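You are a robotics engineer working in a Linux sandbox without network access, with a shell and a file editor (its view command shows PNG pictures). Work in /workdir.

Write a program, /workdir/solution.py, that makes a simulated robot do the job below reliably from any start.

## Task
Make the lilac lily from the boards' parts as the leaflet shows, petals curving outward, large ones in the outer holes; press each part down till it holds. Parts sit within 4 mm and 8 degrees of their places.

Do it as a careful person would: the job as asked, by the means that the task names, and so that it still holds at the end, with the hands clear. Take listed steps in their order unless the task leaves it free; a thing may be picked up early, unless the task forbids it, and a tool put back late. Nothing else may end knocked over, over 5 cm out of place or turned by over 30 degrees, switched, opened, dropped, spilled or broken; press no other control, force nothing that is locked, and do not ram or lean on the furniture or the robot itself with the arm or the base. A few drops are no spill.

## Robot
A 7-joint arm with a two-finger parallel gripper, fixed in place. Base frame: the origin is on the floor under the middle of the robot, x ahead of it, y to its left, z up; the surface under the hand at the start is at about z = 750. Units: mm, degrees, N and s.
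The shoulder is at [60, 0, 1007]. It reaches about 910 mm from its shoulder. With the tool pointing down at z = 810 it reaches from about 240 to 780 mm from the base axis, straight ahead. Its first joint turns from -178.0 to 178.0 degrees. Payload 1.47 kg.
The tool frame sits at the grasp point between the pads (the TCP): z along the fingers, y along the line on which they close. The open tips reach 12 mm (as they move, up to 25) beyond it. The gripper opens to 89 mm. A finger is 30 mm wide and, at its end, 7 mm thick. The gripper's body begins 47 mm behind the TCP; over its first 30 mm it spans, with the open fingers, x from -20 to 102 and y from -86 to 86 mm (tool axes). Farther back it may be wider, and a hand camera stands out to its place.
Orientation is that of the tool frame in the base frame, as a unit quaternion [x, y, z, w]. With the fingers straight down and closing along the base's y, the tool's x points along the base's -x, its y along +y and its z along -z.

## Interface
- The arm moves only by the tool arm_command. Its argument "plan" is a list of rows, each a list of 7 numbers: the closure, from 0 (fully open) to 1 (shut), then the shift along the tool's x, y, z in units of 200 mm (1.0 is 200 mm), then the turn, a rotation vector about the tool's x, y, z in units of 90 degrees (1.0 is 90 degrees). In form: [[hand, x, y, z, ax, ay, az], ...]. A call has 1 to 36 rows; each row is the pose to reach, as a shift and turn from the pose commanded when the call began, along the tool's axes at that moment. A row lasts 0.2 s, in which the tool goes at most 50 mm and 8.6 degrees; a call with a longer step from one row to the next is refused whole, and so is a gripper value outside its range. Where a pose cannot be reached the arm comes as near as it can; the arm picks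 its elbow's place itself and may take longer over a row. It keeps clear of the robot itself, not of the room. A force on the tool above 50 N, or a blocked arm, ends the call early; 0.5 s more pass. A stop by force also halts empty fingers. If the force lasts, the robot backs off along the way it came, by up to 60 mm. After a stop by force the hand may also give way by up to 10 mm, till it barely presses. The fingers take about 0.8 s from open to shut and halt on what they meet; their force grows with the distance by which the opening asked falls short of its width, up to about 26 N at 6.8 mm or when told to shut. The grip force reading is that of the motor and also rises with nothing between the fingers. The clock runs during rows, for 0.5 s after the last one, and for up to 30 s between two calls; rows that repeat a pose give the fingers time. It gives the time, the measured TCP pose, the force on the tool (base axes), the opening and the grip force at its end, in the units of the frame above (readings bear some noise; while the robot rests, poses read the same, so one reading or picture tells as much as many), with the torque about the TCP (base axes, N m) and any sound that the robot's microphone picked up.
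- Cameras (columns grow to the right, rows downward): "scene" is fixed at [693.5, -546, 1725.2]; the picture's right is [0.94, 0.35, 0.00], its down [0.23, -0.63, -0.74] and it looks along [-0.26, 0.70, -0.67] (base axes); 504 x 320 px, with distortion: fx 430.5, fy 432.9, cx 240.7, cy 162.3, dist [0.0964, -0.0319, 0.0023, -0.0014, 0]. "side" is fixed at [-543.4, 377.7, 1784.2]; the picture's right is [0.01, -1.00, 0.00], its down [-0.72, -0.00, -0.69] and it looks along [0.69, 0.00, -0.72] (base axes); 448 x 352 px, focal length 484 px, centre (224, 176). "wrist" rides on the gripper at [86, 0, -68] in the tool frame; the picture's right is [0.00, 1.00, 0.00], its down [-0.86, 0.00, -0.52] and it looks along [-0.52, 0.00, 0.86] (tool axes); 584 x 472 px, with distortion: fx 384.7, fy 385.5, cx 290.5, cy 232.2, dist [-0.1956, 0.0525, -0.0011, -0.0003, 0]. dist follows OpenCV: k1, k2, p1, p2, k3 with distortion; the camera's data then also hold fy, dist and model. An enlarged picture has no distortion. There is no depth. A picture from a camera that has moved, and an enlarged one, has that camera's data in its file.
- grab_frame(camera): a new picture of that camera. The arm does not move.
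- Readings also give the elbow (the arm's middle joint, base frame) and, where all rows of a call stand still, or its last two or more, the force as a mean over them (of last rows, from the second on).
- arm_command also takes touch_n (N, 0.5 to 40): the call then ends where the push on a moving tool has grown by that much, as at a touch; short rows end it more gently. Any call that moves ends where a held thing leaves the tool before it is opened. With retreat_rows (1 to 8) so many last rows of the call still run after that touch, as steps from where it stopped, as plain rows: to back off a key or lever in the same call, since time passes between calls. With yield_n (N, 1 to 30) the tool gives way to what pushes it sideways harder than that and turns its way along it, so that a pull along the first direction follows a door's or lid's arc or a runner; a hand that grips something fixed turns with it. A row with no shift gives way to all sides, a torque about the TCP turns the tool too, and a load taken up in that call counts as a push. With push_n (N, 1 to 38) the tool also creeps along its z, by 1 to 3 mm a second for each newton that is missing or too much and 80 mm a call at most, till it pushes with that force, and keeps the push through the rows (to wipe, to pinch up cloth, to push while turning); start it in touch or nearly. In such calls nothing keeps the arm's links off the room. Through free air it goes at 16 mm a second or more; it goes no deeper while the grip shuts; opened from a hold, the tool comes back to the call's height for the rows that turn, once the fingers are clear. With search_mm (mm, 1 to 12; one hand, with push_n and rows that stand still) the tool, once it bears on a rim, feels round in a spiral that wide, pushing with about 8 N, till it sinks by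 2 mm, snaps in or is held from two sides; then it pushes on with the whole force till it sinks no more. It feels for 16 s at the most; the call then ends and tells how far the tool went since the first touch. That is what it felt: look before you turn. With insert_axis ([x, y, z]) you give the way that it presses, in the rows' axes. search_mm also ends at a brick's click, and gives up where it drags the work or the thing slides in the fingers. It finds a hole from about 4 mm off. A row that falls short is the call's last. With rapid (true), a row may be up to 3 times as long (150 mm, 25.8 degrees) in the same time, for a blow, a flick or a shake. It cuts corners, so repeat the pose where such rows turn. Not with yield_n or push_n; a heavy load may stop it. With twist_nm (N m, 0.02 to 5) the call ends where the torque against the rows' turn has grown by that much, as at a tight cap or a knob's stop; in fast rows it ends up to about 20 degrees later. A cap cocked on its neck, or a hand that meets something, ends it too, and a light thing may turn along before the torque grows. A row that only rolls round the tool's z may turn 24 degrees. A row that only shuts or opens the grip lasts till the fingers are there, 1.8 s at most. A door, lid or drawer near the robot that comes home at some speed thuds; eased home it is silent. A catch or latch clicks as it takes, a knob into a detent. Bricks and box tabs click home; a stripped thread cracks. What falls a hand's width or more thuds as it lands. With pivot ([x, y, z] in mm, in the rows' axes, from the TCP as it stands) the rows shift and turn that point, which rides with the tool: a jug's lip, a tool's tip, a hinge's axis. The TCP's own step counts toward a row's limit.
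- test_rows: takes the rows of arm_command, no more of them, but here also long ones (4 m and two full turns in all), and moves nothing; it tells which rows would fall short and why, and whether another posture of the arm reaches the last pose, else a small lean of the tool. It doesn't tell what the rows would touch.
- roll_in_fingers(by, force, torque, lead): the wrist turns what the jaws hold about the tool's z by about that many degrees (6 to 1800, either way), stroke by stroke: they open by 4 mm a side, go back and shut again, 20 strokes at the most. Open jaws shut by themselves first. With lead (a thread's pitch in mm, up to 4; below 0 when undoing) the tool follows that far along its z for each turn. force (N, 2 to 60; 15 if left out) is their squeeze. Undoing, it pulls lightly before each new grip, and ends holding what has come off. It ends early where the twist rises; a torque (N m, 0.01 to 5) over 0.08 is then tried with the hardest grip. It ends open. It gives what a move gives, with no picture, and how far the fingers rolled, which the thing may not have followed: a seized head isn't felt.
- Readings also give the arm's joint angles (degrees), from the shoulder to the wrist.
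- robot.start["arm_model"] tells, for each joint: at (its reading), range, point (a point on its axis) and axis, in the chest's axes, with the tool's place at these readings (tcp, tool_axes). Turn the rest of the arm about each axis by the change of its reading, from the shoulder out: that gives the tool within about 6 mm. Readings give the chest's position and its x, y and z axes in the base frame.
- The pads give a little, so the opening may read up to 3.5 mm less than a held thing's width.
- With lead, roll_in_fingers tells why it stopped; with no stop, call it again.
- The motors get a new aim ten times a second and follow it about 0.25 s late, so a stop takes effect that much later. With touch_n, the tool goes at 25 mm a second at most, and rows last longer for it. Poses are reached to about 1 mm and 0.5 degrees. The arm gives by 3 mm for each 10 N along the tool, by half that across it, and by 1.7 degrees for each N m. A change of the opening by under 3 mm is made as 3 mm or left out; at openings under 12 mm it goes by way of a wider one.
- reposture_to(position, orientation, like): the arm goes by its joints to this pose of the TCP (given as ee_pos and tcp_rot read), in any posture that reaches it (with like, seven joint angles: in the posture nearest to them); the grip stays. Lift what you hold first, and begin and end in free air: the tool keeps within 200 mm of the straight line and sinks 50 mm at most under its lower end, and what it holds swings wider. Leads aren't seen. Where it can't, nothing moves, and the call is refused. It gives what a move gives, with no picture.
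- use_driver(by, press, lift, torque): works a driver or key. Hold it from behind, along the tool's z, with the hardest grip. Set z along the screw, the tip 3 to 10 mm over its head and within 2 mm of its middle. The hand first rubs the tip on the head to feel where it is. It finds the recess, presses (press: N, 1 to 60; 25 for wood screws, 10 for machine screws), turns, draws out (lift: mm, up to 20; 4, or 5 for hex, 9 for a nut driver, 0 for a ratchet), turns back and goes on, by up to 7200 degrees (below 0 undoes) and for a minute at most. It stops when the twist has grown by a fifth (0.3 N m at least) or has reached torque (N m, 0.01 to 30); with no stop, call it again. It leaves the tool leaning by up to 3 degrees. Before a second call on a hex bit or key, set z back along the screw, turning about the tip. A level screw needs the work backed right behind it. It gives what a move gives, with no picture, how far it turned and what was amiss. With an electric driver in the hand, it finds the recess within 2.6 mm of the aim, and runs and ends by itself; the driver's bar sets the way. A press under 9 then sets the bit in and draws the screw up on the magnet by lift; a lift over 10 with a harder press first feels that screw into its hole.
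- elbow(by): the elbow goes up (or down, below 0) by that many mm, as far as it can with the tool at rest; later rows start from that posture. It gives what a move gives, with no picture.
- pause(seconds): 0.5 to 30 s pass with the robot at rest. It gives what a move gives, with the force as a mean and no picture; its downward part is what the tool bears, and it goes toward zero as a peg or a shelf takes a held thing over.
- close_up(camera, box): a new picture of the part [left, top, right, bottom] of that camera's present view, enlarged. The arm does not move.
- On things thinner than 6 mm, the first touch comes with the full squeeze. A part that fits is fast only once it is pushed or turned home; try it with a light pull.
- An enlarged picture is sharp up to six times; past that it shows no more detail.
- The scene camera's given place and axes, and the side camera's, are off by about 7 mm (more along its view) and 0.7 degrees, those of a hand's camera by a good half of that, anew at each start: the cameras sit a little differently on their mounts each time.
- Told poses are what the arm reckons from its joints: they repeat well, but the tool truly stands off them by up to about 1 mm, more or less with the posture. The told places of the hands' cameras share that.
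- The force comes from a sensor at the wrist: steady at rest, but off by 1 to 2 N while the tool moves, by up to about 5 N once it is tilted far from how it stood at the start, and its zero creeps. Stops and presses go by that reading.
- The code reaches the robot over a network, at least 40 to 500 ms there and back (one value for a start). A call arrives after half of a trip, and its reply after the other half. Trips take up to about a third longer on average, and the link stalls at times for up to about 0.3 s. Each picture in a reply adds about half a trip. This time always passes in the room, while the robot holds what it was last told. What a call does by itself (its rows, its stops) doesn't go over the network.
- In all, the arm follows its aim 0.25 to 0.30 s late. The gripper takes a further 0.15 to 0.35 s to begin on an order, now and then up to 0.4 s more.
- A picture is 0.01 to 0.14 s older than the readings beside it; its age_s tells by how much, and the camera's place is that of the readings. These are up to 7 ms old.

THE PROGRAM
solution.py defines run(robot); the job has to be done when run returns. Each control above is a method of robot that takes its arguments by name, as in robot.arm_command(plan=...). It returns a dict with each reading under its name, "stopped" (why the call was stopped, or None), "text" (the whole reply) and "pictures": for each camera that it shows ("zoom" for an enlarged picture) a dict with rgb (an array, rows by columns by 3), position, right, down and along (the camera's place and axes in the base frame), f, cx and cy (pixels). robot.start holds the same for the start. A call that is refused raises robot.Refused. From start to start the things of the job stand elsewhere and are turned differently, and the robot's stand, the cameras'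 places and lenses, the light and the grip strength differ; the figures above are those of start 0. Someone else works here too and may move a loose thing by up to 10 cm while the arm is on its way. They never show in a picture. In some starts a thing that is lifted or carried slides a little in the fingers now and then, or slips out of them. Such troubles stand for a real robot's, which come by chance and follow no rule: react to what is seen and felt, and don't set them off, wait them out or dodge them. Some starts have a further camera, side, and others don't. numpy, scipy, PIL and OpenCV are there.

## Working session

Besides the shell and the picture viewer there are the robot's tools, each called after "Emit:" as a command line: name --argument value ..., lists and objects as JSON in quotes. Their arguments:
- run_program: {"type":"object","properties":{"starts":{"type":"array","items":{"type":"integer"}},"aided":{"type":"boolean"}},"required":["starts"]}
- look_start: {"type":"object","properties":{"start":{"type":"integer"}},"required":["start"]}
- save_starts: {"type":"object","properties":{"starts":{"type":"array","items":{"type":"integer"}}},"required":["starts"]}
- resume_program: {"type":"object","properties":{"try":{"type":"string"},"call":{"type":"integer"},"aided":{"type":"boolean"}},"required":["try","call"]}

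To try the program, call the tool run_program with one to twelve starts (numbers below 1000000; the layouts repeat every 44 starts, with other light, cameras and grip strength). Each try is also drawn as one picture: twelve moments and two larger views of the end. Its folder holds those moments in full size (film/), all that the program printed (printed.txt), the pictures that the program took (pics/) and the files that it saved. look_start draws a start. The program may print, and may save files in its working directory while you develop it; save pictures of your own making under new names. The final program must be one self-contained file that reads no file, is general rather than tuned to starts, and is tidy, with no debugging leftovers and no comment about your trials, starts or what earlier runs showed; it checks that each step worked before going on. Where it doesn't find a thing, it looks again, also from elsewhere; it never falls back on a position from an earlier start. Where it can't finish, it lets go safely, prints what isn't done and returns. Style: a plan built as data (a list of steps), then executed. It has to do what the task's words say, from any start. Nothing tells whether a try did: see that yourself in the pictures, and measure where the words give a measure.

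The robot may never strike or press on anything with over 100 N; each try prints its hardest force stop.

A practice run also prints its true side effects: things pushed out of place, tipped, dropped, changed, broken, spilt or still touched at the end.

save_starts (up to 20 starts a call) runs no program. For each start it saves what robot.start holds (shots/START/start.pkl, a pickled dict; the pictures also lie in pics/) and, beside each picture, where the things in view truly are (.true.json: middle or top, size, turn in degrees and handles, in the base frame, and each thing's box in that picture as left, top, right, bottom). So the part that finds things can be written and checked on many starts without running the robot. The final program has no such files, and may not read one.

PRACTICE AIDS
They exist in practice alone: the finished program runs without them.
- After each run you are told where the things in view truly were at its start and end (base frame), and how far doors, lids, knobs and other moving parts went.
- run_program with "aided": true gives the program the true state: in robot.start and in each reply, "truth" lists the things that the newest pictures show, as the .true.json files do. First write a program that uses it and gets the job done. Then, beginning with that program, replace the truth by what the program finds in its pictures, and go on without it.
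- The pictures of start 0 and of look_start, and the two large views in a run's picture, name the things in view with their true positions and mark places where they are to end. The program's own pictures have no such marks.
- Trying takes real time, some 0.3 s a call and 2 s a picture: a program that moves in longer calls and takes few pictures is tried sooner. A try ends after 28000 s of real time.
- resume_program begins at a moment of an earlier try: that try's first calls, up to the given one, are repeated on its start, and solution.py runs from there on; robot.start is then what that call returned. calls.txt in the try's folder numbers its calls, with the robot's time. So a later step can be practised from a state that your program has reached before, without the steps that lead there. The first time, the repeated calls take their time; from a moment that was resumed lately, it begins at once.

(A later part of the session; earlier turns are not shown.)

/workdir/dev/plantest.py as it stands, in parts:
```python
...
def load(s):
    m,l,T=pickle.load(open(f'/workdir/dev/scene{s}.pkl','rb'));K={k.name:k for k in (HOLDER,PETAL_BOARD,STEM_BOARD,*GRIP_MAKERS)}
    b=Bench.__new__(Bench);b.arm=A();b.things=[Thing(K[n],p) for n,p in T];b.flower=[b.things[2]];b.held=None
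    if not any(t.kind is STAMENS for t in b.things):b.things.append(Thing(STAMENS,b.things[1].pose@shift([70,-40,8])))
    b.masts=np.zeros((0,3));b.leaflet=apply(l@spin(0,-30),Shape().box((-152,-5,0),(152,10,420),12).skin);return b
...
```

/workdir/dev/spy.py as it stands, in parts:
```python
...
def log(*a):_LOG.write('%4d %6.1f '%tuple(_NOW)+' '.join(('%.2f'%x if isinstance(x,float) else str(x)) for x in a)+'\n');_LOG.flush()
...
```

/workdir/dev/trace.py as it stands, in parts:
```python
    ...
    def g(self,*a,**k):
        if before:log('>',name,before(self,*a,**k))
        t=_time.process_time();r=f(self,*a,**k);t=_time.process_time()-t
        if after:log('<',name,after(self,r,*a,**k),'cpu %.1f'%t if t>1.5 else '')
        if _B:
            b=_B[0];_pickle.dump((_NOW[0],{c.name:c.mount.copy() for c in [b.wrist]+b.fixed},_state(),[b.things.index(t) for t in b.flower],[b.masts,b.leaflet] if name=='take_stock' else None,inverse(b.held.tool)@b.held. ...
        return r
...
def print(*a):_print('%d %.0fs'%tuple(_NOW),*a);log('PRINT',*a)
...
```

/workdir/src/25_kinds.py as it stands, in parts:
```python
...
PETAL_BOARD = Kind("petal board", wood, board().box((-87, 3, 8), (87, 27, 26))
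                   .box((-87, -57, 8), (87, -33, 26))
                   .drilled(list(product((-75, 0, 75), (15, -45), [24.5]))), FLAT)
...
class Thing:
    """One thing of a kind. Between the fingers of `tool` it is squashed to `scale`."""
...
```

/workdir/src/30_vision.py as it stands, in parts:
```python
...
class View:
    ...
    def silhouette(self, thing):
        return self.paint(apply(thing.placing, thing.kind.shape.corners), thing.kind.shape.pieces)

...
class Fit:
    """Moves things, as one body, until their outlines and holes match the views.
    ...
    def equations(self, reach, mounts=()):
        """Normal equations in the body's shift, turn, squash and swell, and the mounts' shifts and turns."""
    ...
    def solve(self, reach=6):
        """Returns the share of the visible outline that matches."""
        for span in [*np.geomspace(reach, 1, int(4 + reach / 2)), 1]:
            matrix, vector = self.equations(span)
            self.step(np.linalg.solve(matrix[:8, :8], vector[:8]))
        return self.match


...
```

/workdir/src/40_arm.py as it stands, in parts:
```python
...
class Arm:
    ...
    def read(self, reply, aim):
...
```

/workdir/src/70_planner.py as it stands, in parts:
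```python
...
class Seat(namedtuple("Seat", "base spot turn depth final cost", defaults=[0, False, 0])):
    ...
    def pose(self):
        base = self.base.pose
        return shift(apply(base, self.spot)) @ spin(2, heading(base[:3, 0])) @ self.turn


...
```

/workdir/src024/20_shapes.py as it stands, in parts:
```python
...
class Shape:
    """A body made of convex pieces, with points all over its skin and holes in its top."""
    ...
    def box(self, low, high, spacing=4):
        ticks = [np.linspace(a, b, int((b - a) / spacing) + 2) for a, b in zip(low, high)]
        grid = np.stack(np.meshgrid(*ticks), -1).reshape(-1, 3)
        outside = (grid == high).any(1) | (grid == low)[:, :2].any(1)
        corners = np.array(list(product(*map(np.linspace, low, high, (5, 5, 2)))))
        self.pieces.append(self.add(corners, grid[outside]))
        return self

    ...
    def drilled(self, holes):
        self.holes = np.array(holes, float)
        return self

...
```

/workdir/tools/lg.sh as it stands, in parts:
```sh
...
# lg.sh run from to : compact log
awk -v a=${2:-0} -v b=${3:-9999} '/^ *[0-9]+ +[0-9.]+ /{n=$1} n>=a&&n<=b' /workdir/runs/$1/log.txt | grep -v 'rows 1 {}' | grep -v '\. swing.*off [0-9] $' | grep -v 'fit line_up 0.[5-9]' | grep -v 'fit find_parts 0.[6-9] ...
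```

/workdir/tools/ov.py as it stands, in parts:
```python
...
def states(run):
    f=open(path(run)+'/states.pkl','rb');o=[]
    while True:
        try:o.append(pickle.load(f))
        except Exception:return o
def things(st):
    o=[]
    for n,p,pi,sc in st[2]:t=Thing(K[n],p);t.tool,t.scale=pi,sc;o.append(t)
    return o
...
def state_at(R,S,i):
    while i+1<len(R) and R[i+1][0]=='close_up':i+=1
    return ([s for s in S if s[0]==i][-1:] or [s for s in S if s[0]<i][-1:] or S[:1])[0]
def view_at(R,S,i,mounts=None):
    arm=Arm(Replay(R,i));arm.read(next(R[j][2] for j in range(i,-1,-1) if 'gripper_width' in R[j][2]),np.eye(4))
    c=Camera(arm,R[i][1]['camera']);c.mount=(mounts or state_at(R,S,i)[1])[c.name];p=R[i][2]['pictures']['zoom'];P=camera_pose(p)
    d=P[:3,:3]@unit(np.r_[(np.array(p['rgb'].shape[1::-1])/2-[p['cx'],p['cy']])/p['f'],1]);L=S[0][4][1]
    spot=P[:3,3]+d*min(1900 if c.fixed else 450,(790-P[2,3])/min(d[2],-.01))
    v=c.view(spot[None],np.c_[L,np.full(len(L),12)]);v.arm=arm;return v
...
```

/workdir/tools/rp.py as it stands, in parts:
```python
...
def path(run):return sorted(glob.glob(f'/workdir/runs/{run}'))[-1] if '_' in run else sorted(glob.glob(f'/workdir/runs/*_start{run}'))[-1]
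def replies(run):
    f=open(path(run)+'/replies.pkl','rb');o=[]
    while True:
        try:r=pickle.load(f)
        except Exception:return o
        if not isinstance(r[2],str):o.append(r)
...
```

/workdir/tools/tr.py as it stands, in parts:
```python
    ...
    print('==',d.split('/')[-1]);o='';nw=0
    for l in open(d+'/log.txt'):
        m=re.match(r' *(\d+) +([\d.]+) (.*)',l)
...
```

```bash
cd /workdir && python - <<'E'
import json,glob,numpy as np
from collections import defaultdict
D=defaultdict(list)
for s in range(30):
    T={}
    for f in glob.glob(f'/workdir/shots/{s}/pics/*.true.json'):
        j=json.load(open(f))
        for t in (j if isinstance(j,list) else j['things']):T[t['name'],tuple(t.get('centre',()))]=t
    T=list(T.values());g=lambda n:next((t for t in T if t['name']==n),None)
    a,b=g('petal board'),g('stem board')
    if s==0:print(a)
    if not(a and b):continue
    c=(np.array(a['centre'])+b['centre'])[:2]/2;x=np.subtract(b['centre'],a['centre'])[:2];x=x/np.hypot(*x);R=np.array([x,[-x[1],x[0]]])
    D['ROBOT'].append([*(R@-c),0,0,0])
    for t in T:
        if 'centre' in t:D[t['name']].append([*(R@(t['centre'][:2]-c)),2*(t['centre'][2]-750),*t['size'][:2]])
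for k,v in D.items():
    v=np.array(v);print('%-26s n%3d x %5.0f..%5.0f y %5.0f..%5.0f h<%4.0f size %3.0fx%3.0f'%(k,len(v),v[:,0].min(),v[:,0].max(),v[:,1].min(),v[:,1].max(),v[:,2].max(),v[:,3].max(),v[:,4].max()))
E
```

```text
{'name': 'petal board', 'centre': [187.0, 521.0, 763.0], 'size': [240.0, 150.0, 26.0], 'yaw': -42.0, 'tilt': 0, 'foot_top_z': [750.0, 776.0], 'box': [179, 123, 241, 169]}
ROBOT                      n  7 x  -162..  -47 y  -520.. -372 h<   0 size   0x  0
iron stem holder           n  7 x     4..   46 y     2..  148 h<  50 size 110x110
green leaf pair            n  7 x   198..  401 y   -46..  114 h<  40 size 137x 23
large lily petal           n 21 x  -356..  -76 y  -127..  155 h<  92 size  37x 73
small lily petal           n 21 x  -418..  -91 y  -115..   96 h< 104 size  27x 42
taped lily stem            n  7 x   132..  173 y    29..   51 h< 156 size  12x 12
green lily calyx           n  7 x   133..  416 y  -105..  150 h<  54 size  46x 46
white lily stamen bunch    n  7 x   288..  316 y   -54..  -37 h< 122 size  22x 21
petal board                n  7 x  -250.. -219 y    -0..    0 h<  26 size 240x150
stem board                 n  7 x   219..  250 y    -0..    0 h<  36 size 240x150
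lily leaflet               n  6 x  -124..  -60 y   331..  381 h< 352 size 280x243
```

View /workdir/runs/026_start17/film.png

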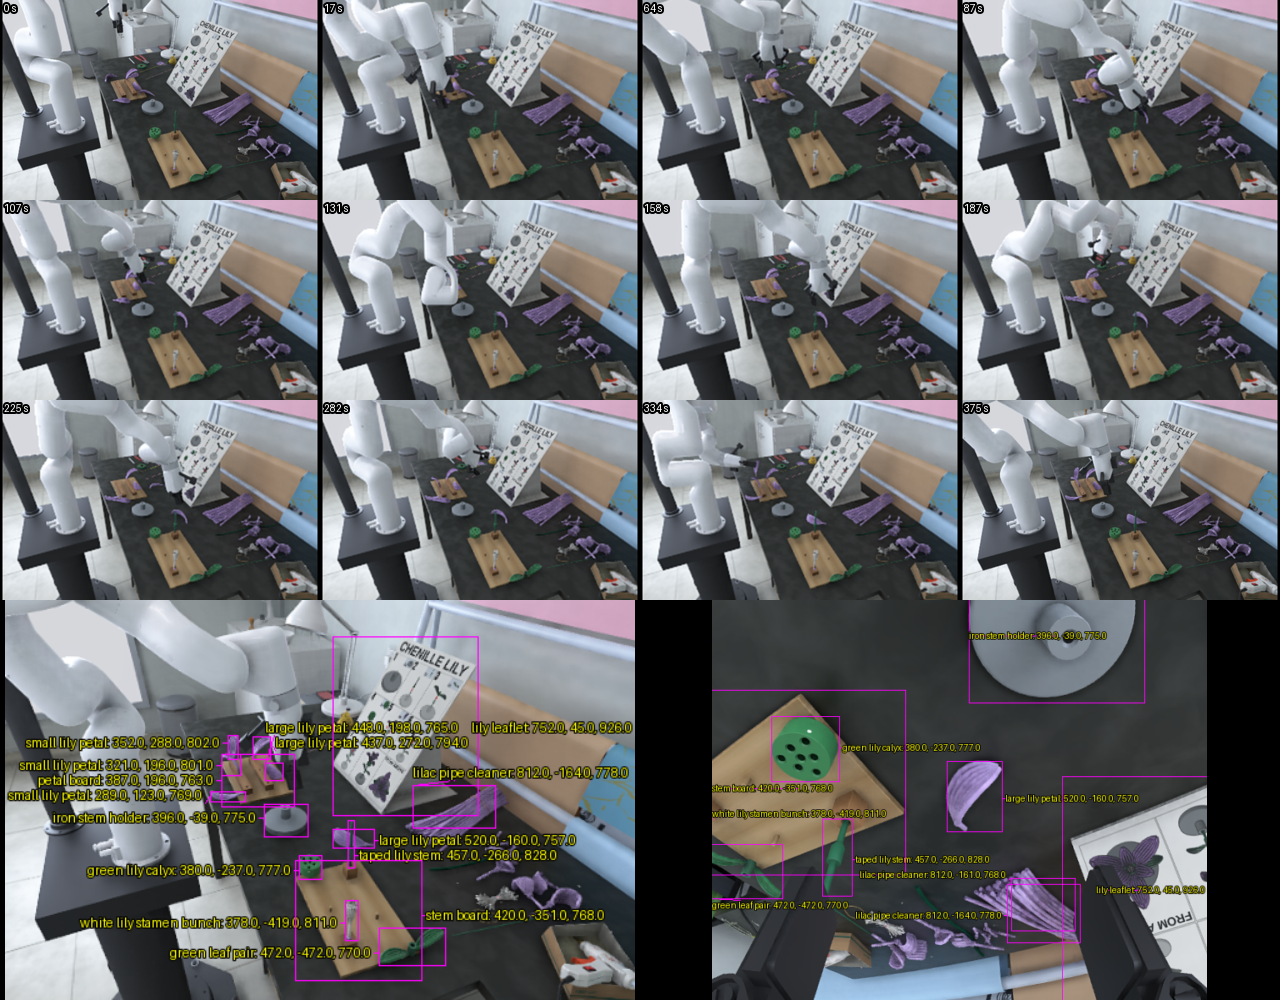

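```bash
cd /workdir && cat > dev/boardfit.py <<'E'
__name__='x';exec(open('/workdir/tools/ov.py').read())
import re
def shape(z0):return Shape().box((-120,-75,z0),(120,75,8),5).box((-87,3,8),(87,27,26)).box((-87,-57,8),(87,-33,26)).drilled(list(product((-75,0,75),(15,-45),[24.5])))
KS=[PETAL_BOARD._replace(shape=shape(z)) for z in (6,3,0)]
for run in sys.argv[1:]:
    R=replies(run);S=states(run)
    for l in open(path(run)+'/log.txt'):
        if 'fit line_up' in l and 'petal board' in l:
            i=int(l.split()[0]);V=[view_at(R,S,j) for j in (i-2,i-1,i)];T=things(state_at(R,S,i));o=''
            for v in V:v.hidden|=cv2.dilate(v.silhouette(T[-1]),None,iterations=4)
            for k in KS:
                t=Thing(k,T[0].pose.copy());t.pose[2,3]=750;m=Fit([t],V,T[1:-1]).solve(6)
                o+=' | %.2f %s %s'%(m,' '.join('%2.0f'%(100*(f:=Fit([t],[v],T[1:-1]),f.equations(1))[0].match) for v in V),(t.pose-T[0].pose)[:2,3])
            print(run[9:],i,o)
E
OMP_NUM_THREADS=1 python dev/boardfit.py 026_start0 026_start13 026_start17 026_start23
```

```text
0 70  | 0.50 41 54 49 [-0.1 -0.4] | 0.65 44 58 75 [ 0.4 -1.3] | 0.72 62 58 87 [ 1.1 -1.2]
0 109  | 0.42 35 43 39 [-0.4  0.3] | 0.54 40 60 38 [0.  0.2] | 0.62 45 71 31 [0.2 1. ]
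0 174  | 0.46 39 44  0 [0.6 1.2] | 0.58 53 62  0 [0.7 1.5] | 0.63 47 74  0 [0.3 2.5]
0 178  | 0.43 54 36  0 [-0.8  0.4] | 0.59 43 62  0 [-1.1  0.5] | 0.65 47 74  0 [-1.4  1.7]
0 182  | 0.51 44 49  0 [-1.7  0.7] | 0.60 56 61  0 [-1.6  1. ] | 0.70 52 76  0 [-1.7  1.8]
0 186  | 0.52 56 51  0 [-0.9  0.7] | 0.66 56 67  0 [-0.9  1.1] | 0.71 62 74  0 [-0.9  1.7]
0 192  | 0.50 43 52 37 [-0.3  0.8] | 0.55 43 63 35 [-0.1  0.5] | 0.58 47 64 16 [0.1 0.8]
0 232  | 0.49 28 33 81 [0.7 0.2] | 0.63 37 37 94 [0.4 0.2] | 0.77 46 80 89 [0.5 0.1]
13 45  | 0.82 82 75 70 [ 1.5 -0.3] | 0.94 83 93 83 [ 1.4 -0.1] | 0.95 83 93 83 [ 1.7 -0.3]
13 49  | 0.82 79 79 80 [ 0.3 -0.1] | 0.86 74 83 80 [ 0.5 -0.2] | 0.87 75 94 79 [ 0.8 -0.3]
13 81  | 0.66 26 85 72 [ 0.8 -0.5] | 0.68 31 83 91 [ 1.  -0.6] | 0.75 44 83 91 [ 1.4 -0.9]
13 85  | 0.68 28 85 65 [ 0.5 -0.2] | 0.69 30 83 91 [ 0.7 -0.3] | 0.74 40 82 89 [ 1.  -0.6]
13 114  | 0.91 94 92 67 [-0. -0.] | 0.97 94 93 88 [ 0.5 -0.6] | 0.96 93 93 88 [ 1. -1.]
13 129  | 0.80 77 88 53 [-0.8  7.5] | 0.90 77 88 89 [-0.8  7.5] | 0.89 77 88 89 [-0.6  7.8]
13 133  | 0.84 75 93 61 [-1.5  5.5] | 0.92 75 94 89 [-1.4  5.5] | 0.92 75 93 89 [-1.2  5.8]
13 145  | 0.76 77 85 47 [-1.1  6.1] | 0.89 77 85 89 [-1.1  6. ] | 0.88 77 83 89 [-0.9  6.4]
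13 149  | 0.84 75 94 61 [0.  3.9] | 0.91 74 93 89 [0.1 3.8] | 0.91 75 93 89 [0.3 4.1]
13 183  | 0.72 42 90 64 [3.5 3.6] | 0.80 48 91 83 [4.1 3. ] | 0.83 57 91 83 [4.9 2.6]
17 79  | 0.00  0  0  0 [0. 0.] | 0.00  0  0  0 [0. 0.] | 0.00  0  0  0 [-0.  0.]
17 83  | 0.41 48 27 48 [1.3 0.4] | 0.37 46 25  6 [1.2 1.5] | 0.30 39 22 12 [1.3 2.2]
17 87  | 0.25 14 41  6 [1.6 2.8] | 0.23 15 40  0 [0.1 6.1] | 0.20 13 32  0 [-1.4  8.1]
17 207  | 0.14  2 29  6 [0.3 0.9] | 0.14  1 28  0 [-0.5  1.5] | 0.14  2 29  0 [-0.   1.1]
17 211  | 0.42 37 40 52 [0.6 0.9] | 0.38 37 36 39 [0.5 0.7] | 0.39 36 37 43 [0.6 0.7]
17 215  | 0.38 29 40 52 [0.1 0.9] | 0.32 35 29 42 [0.  0.8] | 0.33 35 30 43 [0.  0.7]
17 274  | 0.54 64 22 52 [0.5 1.4] | 0.54 68 22 59 [0.4 1.1] | 0.54 67 24 56 [0.3 0.9]
23 46  | 0.57 57 62 46 [-0.3 -0.2] | 0.67 55 77 53 [-0.1 -0. ] | 0.73 56 69 71 [-0.3 -0.2]
23 78  | 0.67 37 55 88 [0.  0.2] | 0.64 36 54 88 [-0.3 -0.2] | 0.88 37 91 91 [0.1 0.2]
23 173  | 0.60 36 54 68 [0.2 0.5] | 0.68 47 68 74 [-0.1  0.3] | 0.79 36 88 78 [0.1 0.5]
23 177  | 0.60  7 56 74 [-0.   0.1] | 0.63  8 65 74 [-0.4 -0.3] | 0.76  8 87 72 [0.1 0.1]
```

```bash
cd /workdir && ls && ls src tools dev exp && wc -l src/*
```

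```text
__pycache__
dev
exp
pics
runs
shots
solution.py
src
src019
src024
start0
tools
view
dev:
basin.py
boardfit.py
collect.py
off.py
percept.py
plantest.py
replay.py
scene0.pkl
scene10.pkl
scene13.pkl
scene17.pkl
scene19.pkl
scene23.pkl
scene24.pkl
scene28.pkl
scene4.pkl
scene6.pkl
scene7.pkl
spy.py
swings.pkl
trace.py
why.py

exp:
base.py
e1.py
e2.py
e3.py
e4.py
e4lib.py
e5.py
e6.py
e7.py
fit1.pkl
fit2.pkl
fit2.py
fitmodel.py
rect.py
stand.py
vis.py
z1.py

src:
10_geometry.py
20_shapes.py
25_kinds.py
30_vision.py
40_arm.py
50_bench.py
60_grips.py
70_planner.py
80_hands.py
90_plan.py

tools:
build.sh
ed.py
grips.py
lay.py
lay2.py
lg.py
lg.sh
mont.py
ov.py
rp.py
tagm.py
tr.py
  199 src/10_geometry.py
   93 src/20_shapes.py
  106 src/25_kinds.py
  383 src/30_vision.py
  217 src/40_arm.py
  255 src/50_bench.py
   91 src/60_grips.py
  172 src/70_planner.py
  234 src/80_hands.py
   38 src/90_plan.py
 1788 total
```

```bash
cd /workdir && cat src/10_geometry.py src/20_shapes.py src/25_kinds.py
```

```text
"""Builds the chenille lily: stem, leaf pair, calyx, large petals, small petals, stamens.

Every thing is found by fitting its shape to the wrist camera's pictures. A part that cannot go
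home in the grip that it can be picked up with is first stood up elsewhere and gripped anew.
Poses are 4 x 4 matrices in the base frame; units are mm, degrees and N.
"""
from collections import namedtuple
from functools import lru_cache
from itertools import product

import cv2
import numpy as np
from scipy.spatial import cKDTree
from scipy.spatial.transform import Rotation

# ---------------------------------------------------------------- geometry

TABLE = 750.0
X, Y, Z = np.eye(3)


def length(v):
    return np.linalg.norm(v, axis=-1)


def unit(v):
    return np.asarray(v, float) / (length(v)[..., None] + 1e-12)


def spin(axis, degrees):
    """The turn about axis 0, 1 or 2; an array of angles gives an array of poses."""
    a = np.radians(np.asarray(degrees, float))
    i, j = (axis + 1) % 3, (axis + 2) % 3
    pose = np.zeros(a.shape + (4, 4))
    pose[..., axis, axis] = pose[..., 3, 3] = 1
    pose[..., i, i] = pose[..., j, j] = np.cos(a)
    pose[..., j, i] = np.sin(a)
    pose[..., i, j] = -pose[..., j, i]
    return pose


def shift(offset):
    return frame(np.eye(3), offset)


def frame(axes, origin=(0, 0, 0)):
    pose = np.eye(4)
    pose[:3, :3], pose[:3, 3] = axes, origin
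    return pose


def twist(motion):
    """The pose for a shift (first three numbers) and a rotation vector (last three)."""
    return frame(Rotation.from_rotvec(motion[3:6], degrees=True).as_matrix(), motion[:3])


def untwist(pose):
    return np.r_[pose[:3, 3], Rotation.from_matrix(pose[:3, :3]).as_rotvec(degrees=True)]


def about(point, motion):
    return shift(point) @ motion @ shift(-np.asarray(point))


def aligning(a, b):
    """The least turn that takes direction a to direction b."""
    axis = np.cross(a, b) + 1e-9 * X
    return twist(np.r_[0, 0, 0, unit(axis) * between(a, b)])


def between(a, b):
    return np.degrees(np.arccos(np.clip((unit(a) * unit(b)).sum(-1), -1, 1)))


def turn_between(a, b):
    trace = (a[..., :3, :3] * b[..., :3, :3]).sum((-1, -2))
    return np.degrees(np.arccos(np.clip((trace - 1) / 2, -1, 1)))


def heading(v):
    return np.degrees(np.arctan2(v[..., 1], v[..., 0]))


def wrap(degrees, period=360):
    return (degrees + period / 2) % period - period / 2


def apply(pose, points):
    return np.asarray(points) @ pose[:3, :3].T + pose[:3, 3]


inverse = np.linalg.inv

# ---------------------------------------------------------------- the robot's shape

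SHOULDER = np.array([60.0, 0, 1007])
UPPER_ARM = np.array([52.5, 0, 293])
FOREARM = np.array([-77.5, 0, 342.5])
HAND = np.array([-76, 0, 246.8])
JOINT_LOW = np.array([-130, -55, -100, 32, -172, -78, -172])
JOINT_HIGH = np.array([160, 105, 100, 162, 172, 145, 172])
OPEN = 88.8
CAMERA = shift([86.5, 0, -68]) @ spin(1, -31.1) @ spin(2, 90)


def forward(q):
    """The tool's pose, the elbow and the wrist for joint angles q, or for an array of them."""
    q = np.moveaxis(np.asarray(q, float), -1, 0)
    elbow = shift(SHOULDER) @ spin(2, q[0]) @ spin(1, q[1]) @ spin(2, q[2]) @ shift(UPPER_ARM)
    wrist = elbow @ spin(1, q[3]) @ shift(FOREARM)
    tool = wrist @ spin(2, q[4]) @ spin(1, q[5]) @ shift(HAND) @ spin(2, q[6] + 180)
    return tool, elbow[..., :3, 3], wrist[..., :3, 3]


def postures(tool):
    """Joint angles that reach a pose, sampled over the last joint."""
    q7 = np.arange(-164.0, 165, 2)
    hand = tool @ spin(2, -180 - q7)
    reach = tool[:3, 3] - hand[:, :3, :3] @ HAND - SHOULDER
    bend = (length(reach) ** 2 - UPPER_ARM @ UPPER_ARM - FOREARM @ FOREARM) / (
        2 * length(UPPER_ARM) * length(FOREARM))
    q7, hand, reach, bend = (a[abs(bend) < 1] for a in (q7, hand, reach, bend))
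    if not len(q7):
        return np.zeros((0, 7))
    q4 = np.degrees(np.arccos(bend)) + between(UPPER_ARM, FOREARM)
    in_forearm = spin(1, -q4)[:, :3, :3] @ UPPER_ARM + FOREARM
    in_hand = np.einsum("nji,nj->ni", hand[:, :3, :3], reach)
    cosine = in_forearm[:, 2] / np.hypot(in_hand[:, 0], in_hand[:, 2])
    found = []
    for wrist_side in (1, -1):
        q6 = wrap(np.degrees(wrist_side * np.arccos(cosine.clip(-1, 1))
                             - np.arctan2(in_hand[:, 0], in_hand[:, 2])))
        q5 = wrap(heading(in_forearm)
                  - heading(np.einsum("nij,nj->ni", spin(1, q6)[:, :3, :3], in_hand)))
        upper = hand @ spin(1, -q6) @ spin(2, -q5) @ spin(1, -q4)
        for side in (1, -1):
            q1, q2 = heading(side * upper[:, :3, 2]), side * between(upper[:, :3, 2], Z)
            q3 = heading(side * upper[:, 2, :2] * [-1, 1])
            found.append(np.c_[q1, q2, q3, q4, q5, q6, q7][abs(cosine) < 1])
    q = np.vstack(found)
    return q[((q > JOINT_LOW) & (q < JOINT_HIGH)).all(1) & (abs(q[:, 5]) > 8)]


def awkwardness(q):
    """A cost that is low with the elbow up, the wrist bent down and the joints well inside their ranges."""
    room = np.minimum(q - JOINT_LOW, JOINT_HIGH - q)
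    return (0.5 * abs(q[..., 2]) + 0.1 * abs(q[..., 4]) + 2 * (22 - q[..., 5]).clip(0, 30)
            + (18 - room).clip(0).sum(-1))


def track(q, goal):
    """The joint angles that a straight move from q to the goal ends in, or None."""
    for _ in range(25):
        poses = forward(q + 0.01 * np.eye(8, 7, -1))[0]
        error = untwist(inverse(poses[0]) @ goal) / [17, 17, 17, 1, 1, 1]
        if length(error) < 0.03:
            return q if ((q > JOINT_LOW) & (q < JOINT_HIGH)).all() else None
        change = inverse(poses[0]) @ poses[1:] * 100
        slope = np.c_[change[:, :3, 3] / 17, np.degrees(change[:, [2, 0, 1], [1, 2, 0]])]
        step = slope @ np.linalg.solve(slope.T @ slope + 1e-4 * np.eye(6), error)
        q = q + step * min(1, 8 / abs(step).max())
    return None


def tip_depth(opening):
    return np.sqrt(55 ** 2 - (opening / 2 - 8.2) ** 2) - 30.2


def hand_boxes(opening):
    """The +y half of the hand as boxes in the tool frame, each with the room that it is given."""
    y, z = opening / 2, tip_depth(opening)
    boxes = np.array([
        [-15, y, z - 38, 15, y + 6.5, z, 0],                  # pad
        [-8, y + 6, z - 42, 8, y + 13.5, z - 7, 0],           # finger
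        [-14, y + 2, z - 75, 14, y + 20, z - 40, 1],          # knuckles
        [-12, y + 2, z - 75, 12, y + 28, z - 51, 1],
        [-7, 20, z - 98, 7, 0.8 * y + 55, z - 60, 2],         # outer link
        [-26, -50, -80, 26, 50, -47, 3],                      # body
        [-37, -52, -160, 37, 52, -80, 6],
        [-57, -17, -125, 0, 17, -80, 6],                      # plug
        [72, -17, -85, 101, 17, -57, 4],                      # camera
        [0, -17, -125, 114, 17, -76, 4]])
    return boxes[:, :3], boxes[:, 3:6], boxes[:, 6]


def hand_corners(opening):
    """The corners of the hand's boxes, by side and box; the last four of each are toward +x."""
    low, high, _ = hand_boxes(opening)
    half = np.array([list(product(*zip(a - [2, 0.5, 2], b + 2))) for a, b in zip(low, high)])
    return np.array([half, half * [1, -1, 1]])


def arm_balls(q):
    """Balls (x, y, z, radius) that cover the arm."""
    tool, elbow, wrist = forward(q)
    chain = np.c_[[apply(tool, -170 * Z), apply(tool, -245 * Z), wrist, elbow, SHOULDER, SHOULDER / 2],
                  [58, 62, 75, 105, 105, 130]]
    return np.linspace(chain[:-1], chain[1:], 10).reshape(-1, 4)

# ---------------------------------------------------------------- shapes

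class Shape:
    """A body made of convex pieces, with points all over its skin and holes in its top."""

    def __init__(self):
        self.corners = np.zeros((0, 3))
        self.pieces = []
        self.skin = np.zeros((0, 3))
        self.holes = np.zeros((0, 3))

    def add(self, grid, skin):
        index = len(self.corners) + np.arange(grid.size // 3).reshape(grid.shape[:-1])
        self.corners = np.vstack([self.corners, grid.reshape(-1, 3)])
        skin = np.vstack([self.skin, skin.reshape(-1, 3)])
        self.skin = skin[np.unique(np.round(skin / 2.5), axis=0, return_index=True)[1]]
        self.middle = self.skin.mean(0)
        return index

    def box(self, low, high, spacing=4):
        ticks = [np.linspace(a, b, int((b - a) / spacing) + 2) for a, b in zip(low, high)]
        grid = np.stack(np.meshgrid(*ticks), -1).reshape(-1, 3)
        outside = (grid == high).any(1) | (grid == low)[:, :2].any(1)
        corners = np.array(list(product(*map(np.linspace, low, high, (5, 5, 2)))))
        self.pieces.append(self.add(corners, grid[outside]))
        return self

    def turned(self, profile, sides=16):
        """A body of revolution about z from (radius, height) pairs."""
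        def rings(radius, height, count):
            a = np.arange(count) * 2 * np.pi / count
            return np.stack([np.outer(radius, np.cos(a)), np.outer(radius, np.sin(a)),
                             np.outer(height, np.ones(count))], -1)

        radius, height = np.array(profile, float).T
        capped = np.c_[np.r_[0, radius, 0], np.r_[height[0], height, height[-1]]]
        fine = np.vstack([np.linspace(a, b, int(length(b - a) / 4) + 2)
                          for a, b in zip(capped, capped[1:])])
        index = self.add(rings(radius * 2 / (1 + np.cos(np.pi / sides)), height, sides),
                         rings(*fine.T, sides))
        self.pieces += [index[k:k + 2].ravel() for k in range(len(radius) - 1)]
        return self

    def blade(self, blade, yaw=0):
        """A curved, cupped blade with round edges that grows upward and toward +y."""
        spine, normal = blade_spine(blade)
        width, across = np.array(blade.widths), np.linspace(-1, 1, 5)
        cup = blade.cup[0] * width + blade.cup[1] * width ** 2 / 10
        sheet = (spine[:, None] + np.outer(width, across)[..., None] * X
                 + np.outer(cup, across ** 2)[..., None] * normal[:, None])
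        a = np.arange(8)[:, None] * np.pi / 4
        pile = 1.04 * blade.pile * (np.cos(a) * X + np.sin(a) * normal[:, None, None])
        grid = apply(spin(2, yaw), sheet[:, :, None] + pile)
        index = self.add(grid, np.vstack([grid, (grid[1:] + grid[:-1]) / 2])[:, :, ::2])
        self.pieces += [index[k:k + 2, j:j + 2].ravel()
                        for k in range(len(width) - 1) for j in range(4)]
        return self

    def drilled(self, holes):
        self.holes = np.array(holes, float)
        return self

    def sample(self, count):
        """So many points, spread evenly over the skin."""
        chosen, distance = [], length(self.skin - self.middle)
        for _ in range(count):
            chosen.append(self.skin[distance.argmax()])
            reach = length(self.skin - chosen[-1])
            distance = np.minimum(distance, reach) if len(chosen) > 1 else reach
        return np.array(chosen)


Blade = namedtuple("Blade", "root length bend pile cup widths")


def blade_spine(blade):
    """Points along a blade's middle line, and the normals of its inner face there."""
    t = np.linspace(0, 1, 2 * len(blade.widths) - 1)
    lean = np.radians(np.polyval(blade.bend, t))
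    steps = np.c_[0 * t, np.sin(lean), np.cos(lean)][1::2] * blade.length / (len(blade.widths) - 1)
    spine = np.cumsum(np.vstack([np.r_[0, blade.root], steps]), 0)
    return spine, np.c_[0 * t, -np.cos(lean), np.sin(lean)][::2]


LARGE_BLADE = Blade((-0.57, 22.23), 89.97, (66.87, 20.77, 23.71), 2.36, (0.31, 0.03),
                    (1.7, 5.7, 9.1, 11.9, 14.3, 15.5, 15.9, 16.2, 16.1, 14.8, 12.3, 8.0, 1.3))
SMALL_BLADE = Blade((-0.1, 23.6), 76.23, (83.29, -13.64, 9.53), 2.45, (0.36, -0.04),
                    (1.7, 4.2, 6.4, 8.1, 9.8, 10.7, 10.9, 11.0, 11.0, 10.0, 8.4, 5.3, 0.8))
LEAF_BLADE = Blade((7.49, 4.0), 63.16, (44.64, 7.47, 59.24), 2.5, (0, 0.29),
                   (0, 2.9, 4.7, 6.4, 7.9, 8.6, 8.9, 9.0, 8.9, 8.0, 6.6, 4.3, 0.6))
PEG = [(1.9, 0), (2.7, 1), (2.7, 9), (2.7, 18.6), (3.9, 19.2), (3.9, 21.2), (2.7, 22)]


# ---------------------------------------------------------------- the things of the job

def lilac(view):
    r, g, b = view.channels
    return (r + b > 2.22 * g + 4) & (b > 0.93 * r)


def green(view):
    r, g, b = view.channels
    return (r + b < 1.58 * g - 2) & (r < 0.87 * g)


def wood(view):
    r, g, b = view.channels
    return (r - b > 0.34 * g + 3) & (r > 1.06 * g) & (r < 1.8 * g)


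def greyness(view):
    """The brightness of pixels that have no colour, else 0."""
    r, g, b = view.channels
    return g * ((abs(r - b) < 0.29 * g) & (abs(r + b - 2 * g) < 0.2 * g))


def pale(view):
    return greyness(view) > np.clip(1.8 * np.percentile(view.channels[1], 15), 65, 110)


def white(view):
    """Slender things that are grey or white and brighter than the table around them, or lilac."""
    grey, size = greyness(view), int(40 * view.scale)
    ground = cv2.morphologyEx(grey, cv2.MORPH_OPEN, np.ones((size | 1, size | 1)))
    found = ((grey > 1.2 * ground + 5) & (grey > 45) | lilac(view)).astype(np.uint8)
    brush = cv2.getStructuringElement(cv2.MORPH_ELLIPSE, (size // 14 | 3,) * 2)
    return cv2.morphologyEx(cv2.medianBlur(found, 3), cv2.MORPH_CLOSE, brush)


def ring(radius, first, height):
    return [apply(spin(2, first + yaw), [radius, 0, height]) for yaw in (0, 120, 240)]


def board():
    return Shape().box((-120, -75, 6), (120, 75, 8), 5)


# How far a thing may be from where it is thought to be: shifts, turns, squash.
LOOSE = (15, 15, 15, 20, 20, 20, 0)
FLAT = (15, 15, 0.1, 0.05, 0.05, 10, 0)
SETTLED = (0.3, 0.3, 0.2, 0.02, 0.02, 0.5, 0)
NUDGED = (1, 1, 1, 3, 3, 3, 0)
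IN_HAND = (1, 0.7, 2, 3, 3, 3, 0.03)

# likely: the share of its outline that has to match for a thing to count as seen.
Kind = namedtuple("Kind", "name colour shape freedom likely", defaults=[0.45])
HOLDER = Kind("holder", pale, Shape().turned([(55, 10), (55, 15), (54, 16), (13, 16), (13, 50)], 64)
              .drilled([(0, 0, 47.5)]), FLAT)
PETAL_BOARD = Kind("petal board", wood, board().box((-87, 3, 8), (87, 27, 26))
                   .box((-87, -57, 8), (87, -33, 26))
                   .drilled(list(product((-75, 0, 75), (15, -45), [24.5]))), FLAT)
STEM_BOARD = Kind("stem board", wood, board().box((-97, 23, 8), (-73, 47, 36))
                  .box((58, -52, 8), (82, -28, 26)).box((32, 35, 8), (38, 41, 24))
                  .box((-13, -38, 8), (-7, -32, 24))
                  .drilled([(-85, 35, 34.5), (70, -40, 24.5)]), FLAT)
STEM = Kind("stem", green, Shape().turned([(3, 0), (3, 25), (3, 53), (6, 59), (6, 75), (3, 75.1),
                                           (3, 95), (3, 115), (3, 139), (2.2, 140)]), LOOSE)
LEAVES = Kind("leaf pair", green, Shape().turned([(7, 0), (7, 10), (7, 20)], 24)
              .blade(LEAF_BLADE, 90).blade(LEAF_BLADE, -90).drilled([(0, 0, 18.5)]), LOOSE)
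CALYX = Kind("calyx", green, Shape().turned([(7.5, 0), (7.5, 10), (23, 18), (23, 38)], 40)
             .drilled(ring(16.5, 90, 36.5) + ring(10.5, 30, 36.5) + [(0, 0, 36.5)]), LOOSE)
LARGE = Kind("large petal", lilac, Shape().turned(PEG).blade(LARGE_BLADE), LOOSE)
SMALL = Kind("small petal", lilac, Shape().turned(PEG).blade(SMALL_BLADE), LOOSE)
STAMENS = Kind("stamen bunch", white,
               Shape().turned(PEG + [(3, 40), (3, 56), (9.5, 92), (10, 100), (8, 104)]), LOOSE, 0.3)


class Thing:
    """One thing of a kind. Between the fingers of `tool` it is squashed to `scale`."""

    def __init__(self, kind, pose, tool=np.eye(4), scale=1.0):
        self.kind, self.pose, self.tool, self.scale = kind, pose, tool, scale

    def follow(self, tool):
        self.pose, self.tool = tool @ inverse(self.tool) @ self.pose, tool

    @property
    def squash(self):
        return self.tool @ np.diag([1, self.scale, 1, 1]) @ inverse(self.tool)

    @property
    def placing(self):
        return self.squash @ self.pose

    @property
    def foot(self):
        """The pose of its lower end, which a squash may shift and lean."""
        placing = self.placing
        return frame((aligning(self.pose[:3, 2], placing[:3, 2]) @ self.pose)[:3, :3], placing[:3, 3])

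    @property
    def middle(self):
        return apply(self.pose, self.kind.shape.middle)

    @property
    def skin(self):
        return apply(self.placing, self.kind.shape.skin)
```

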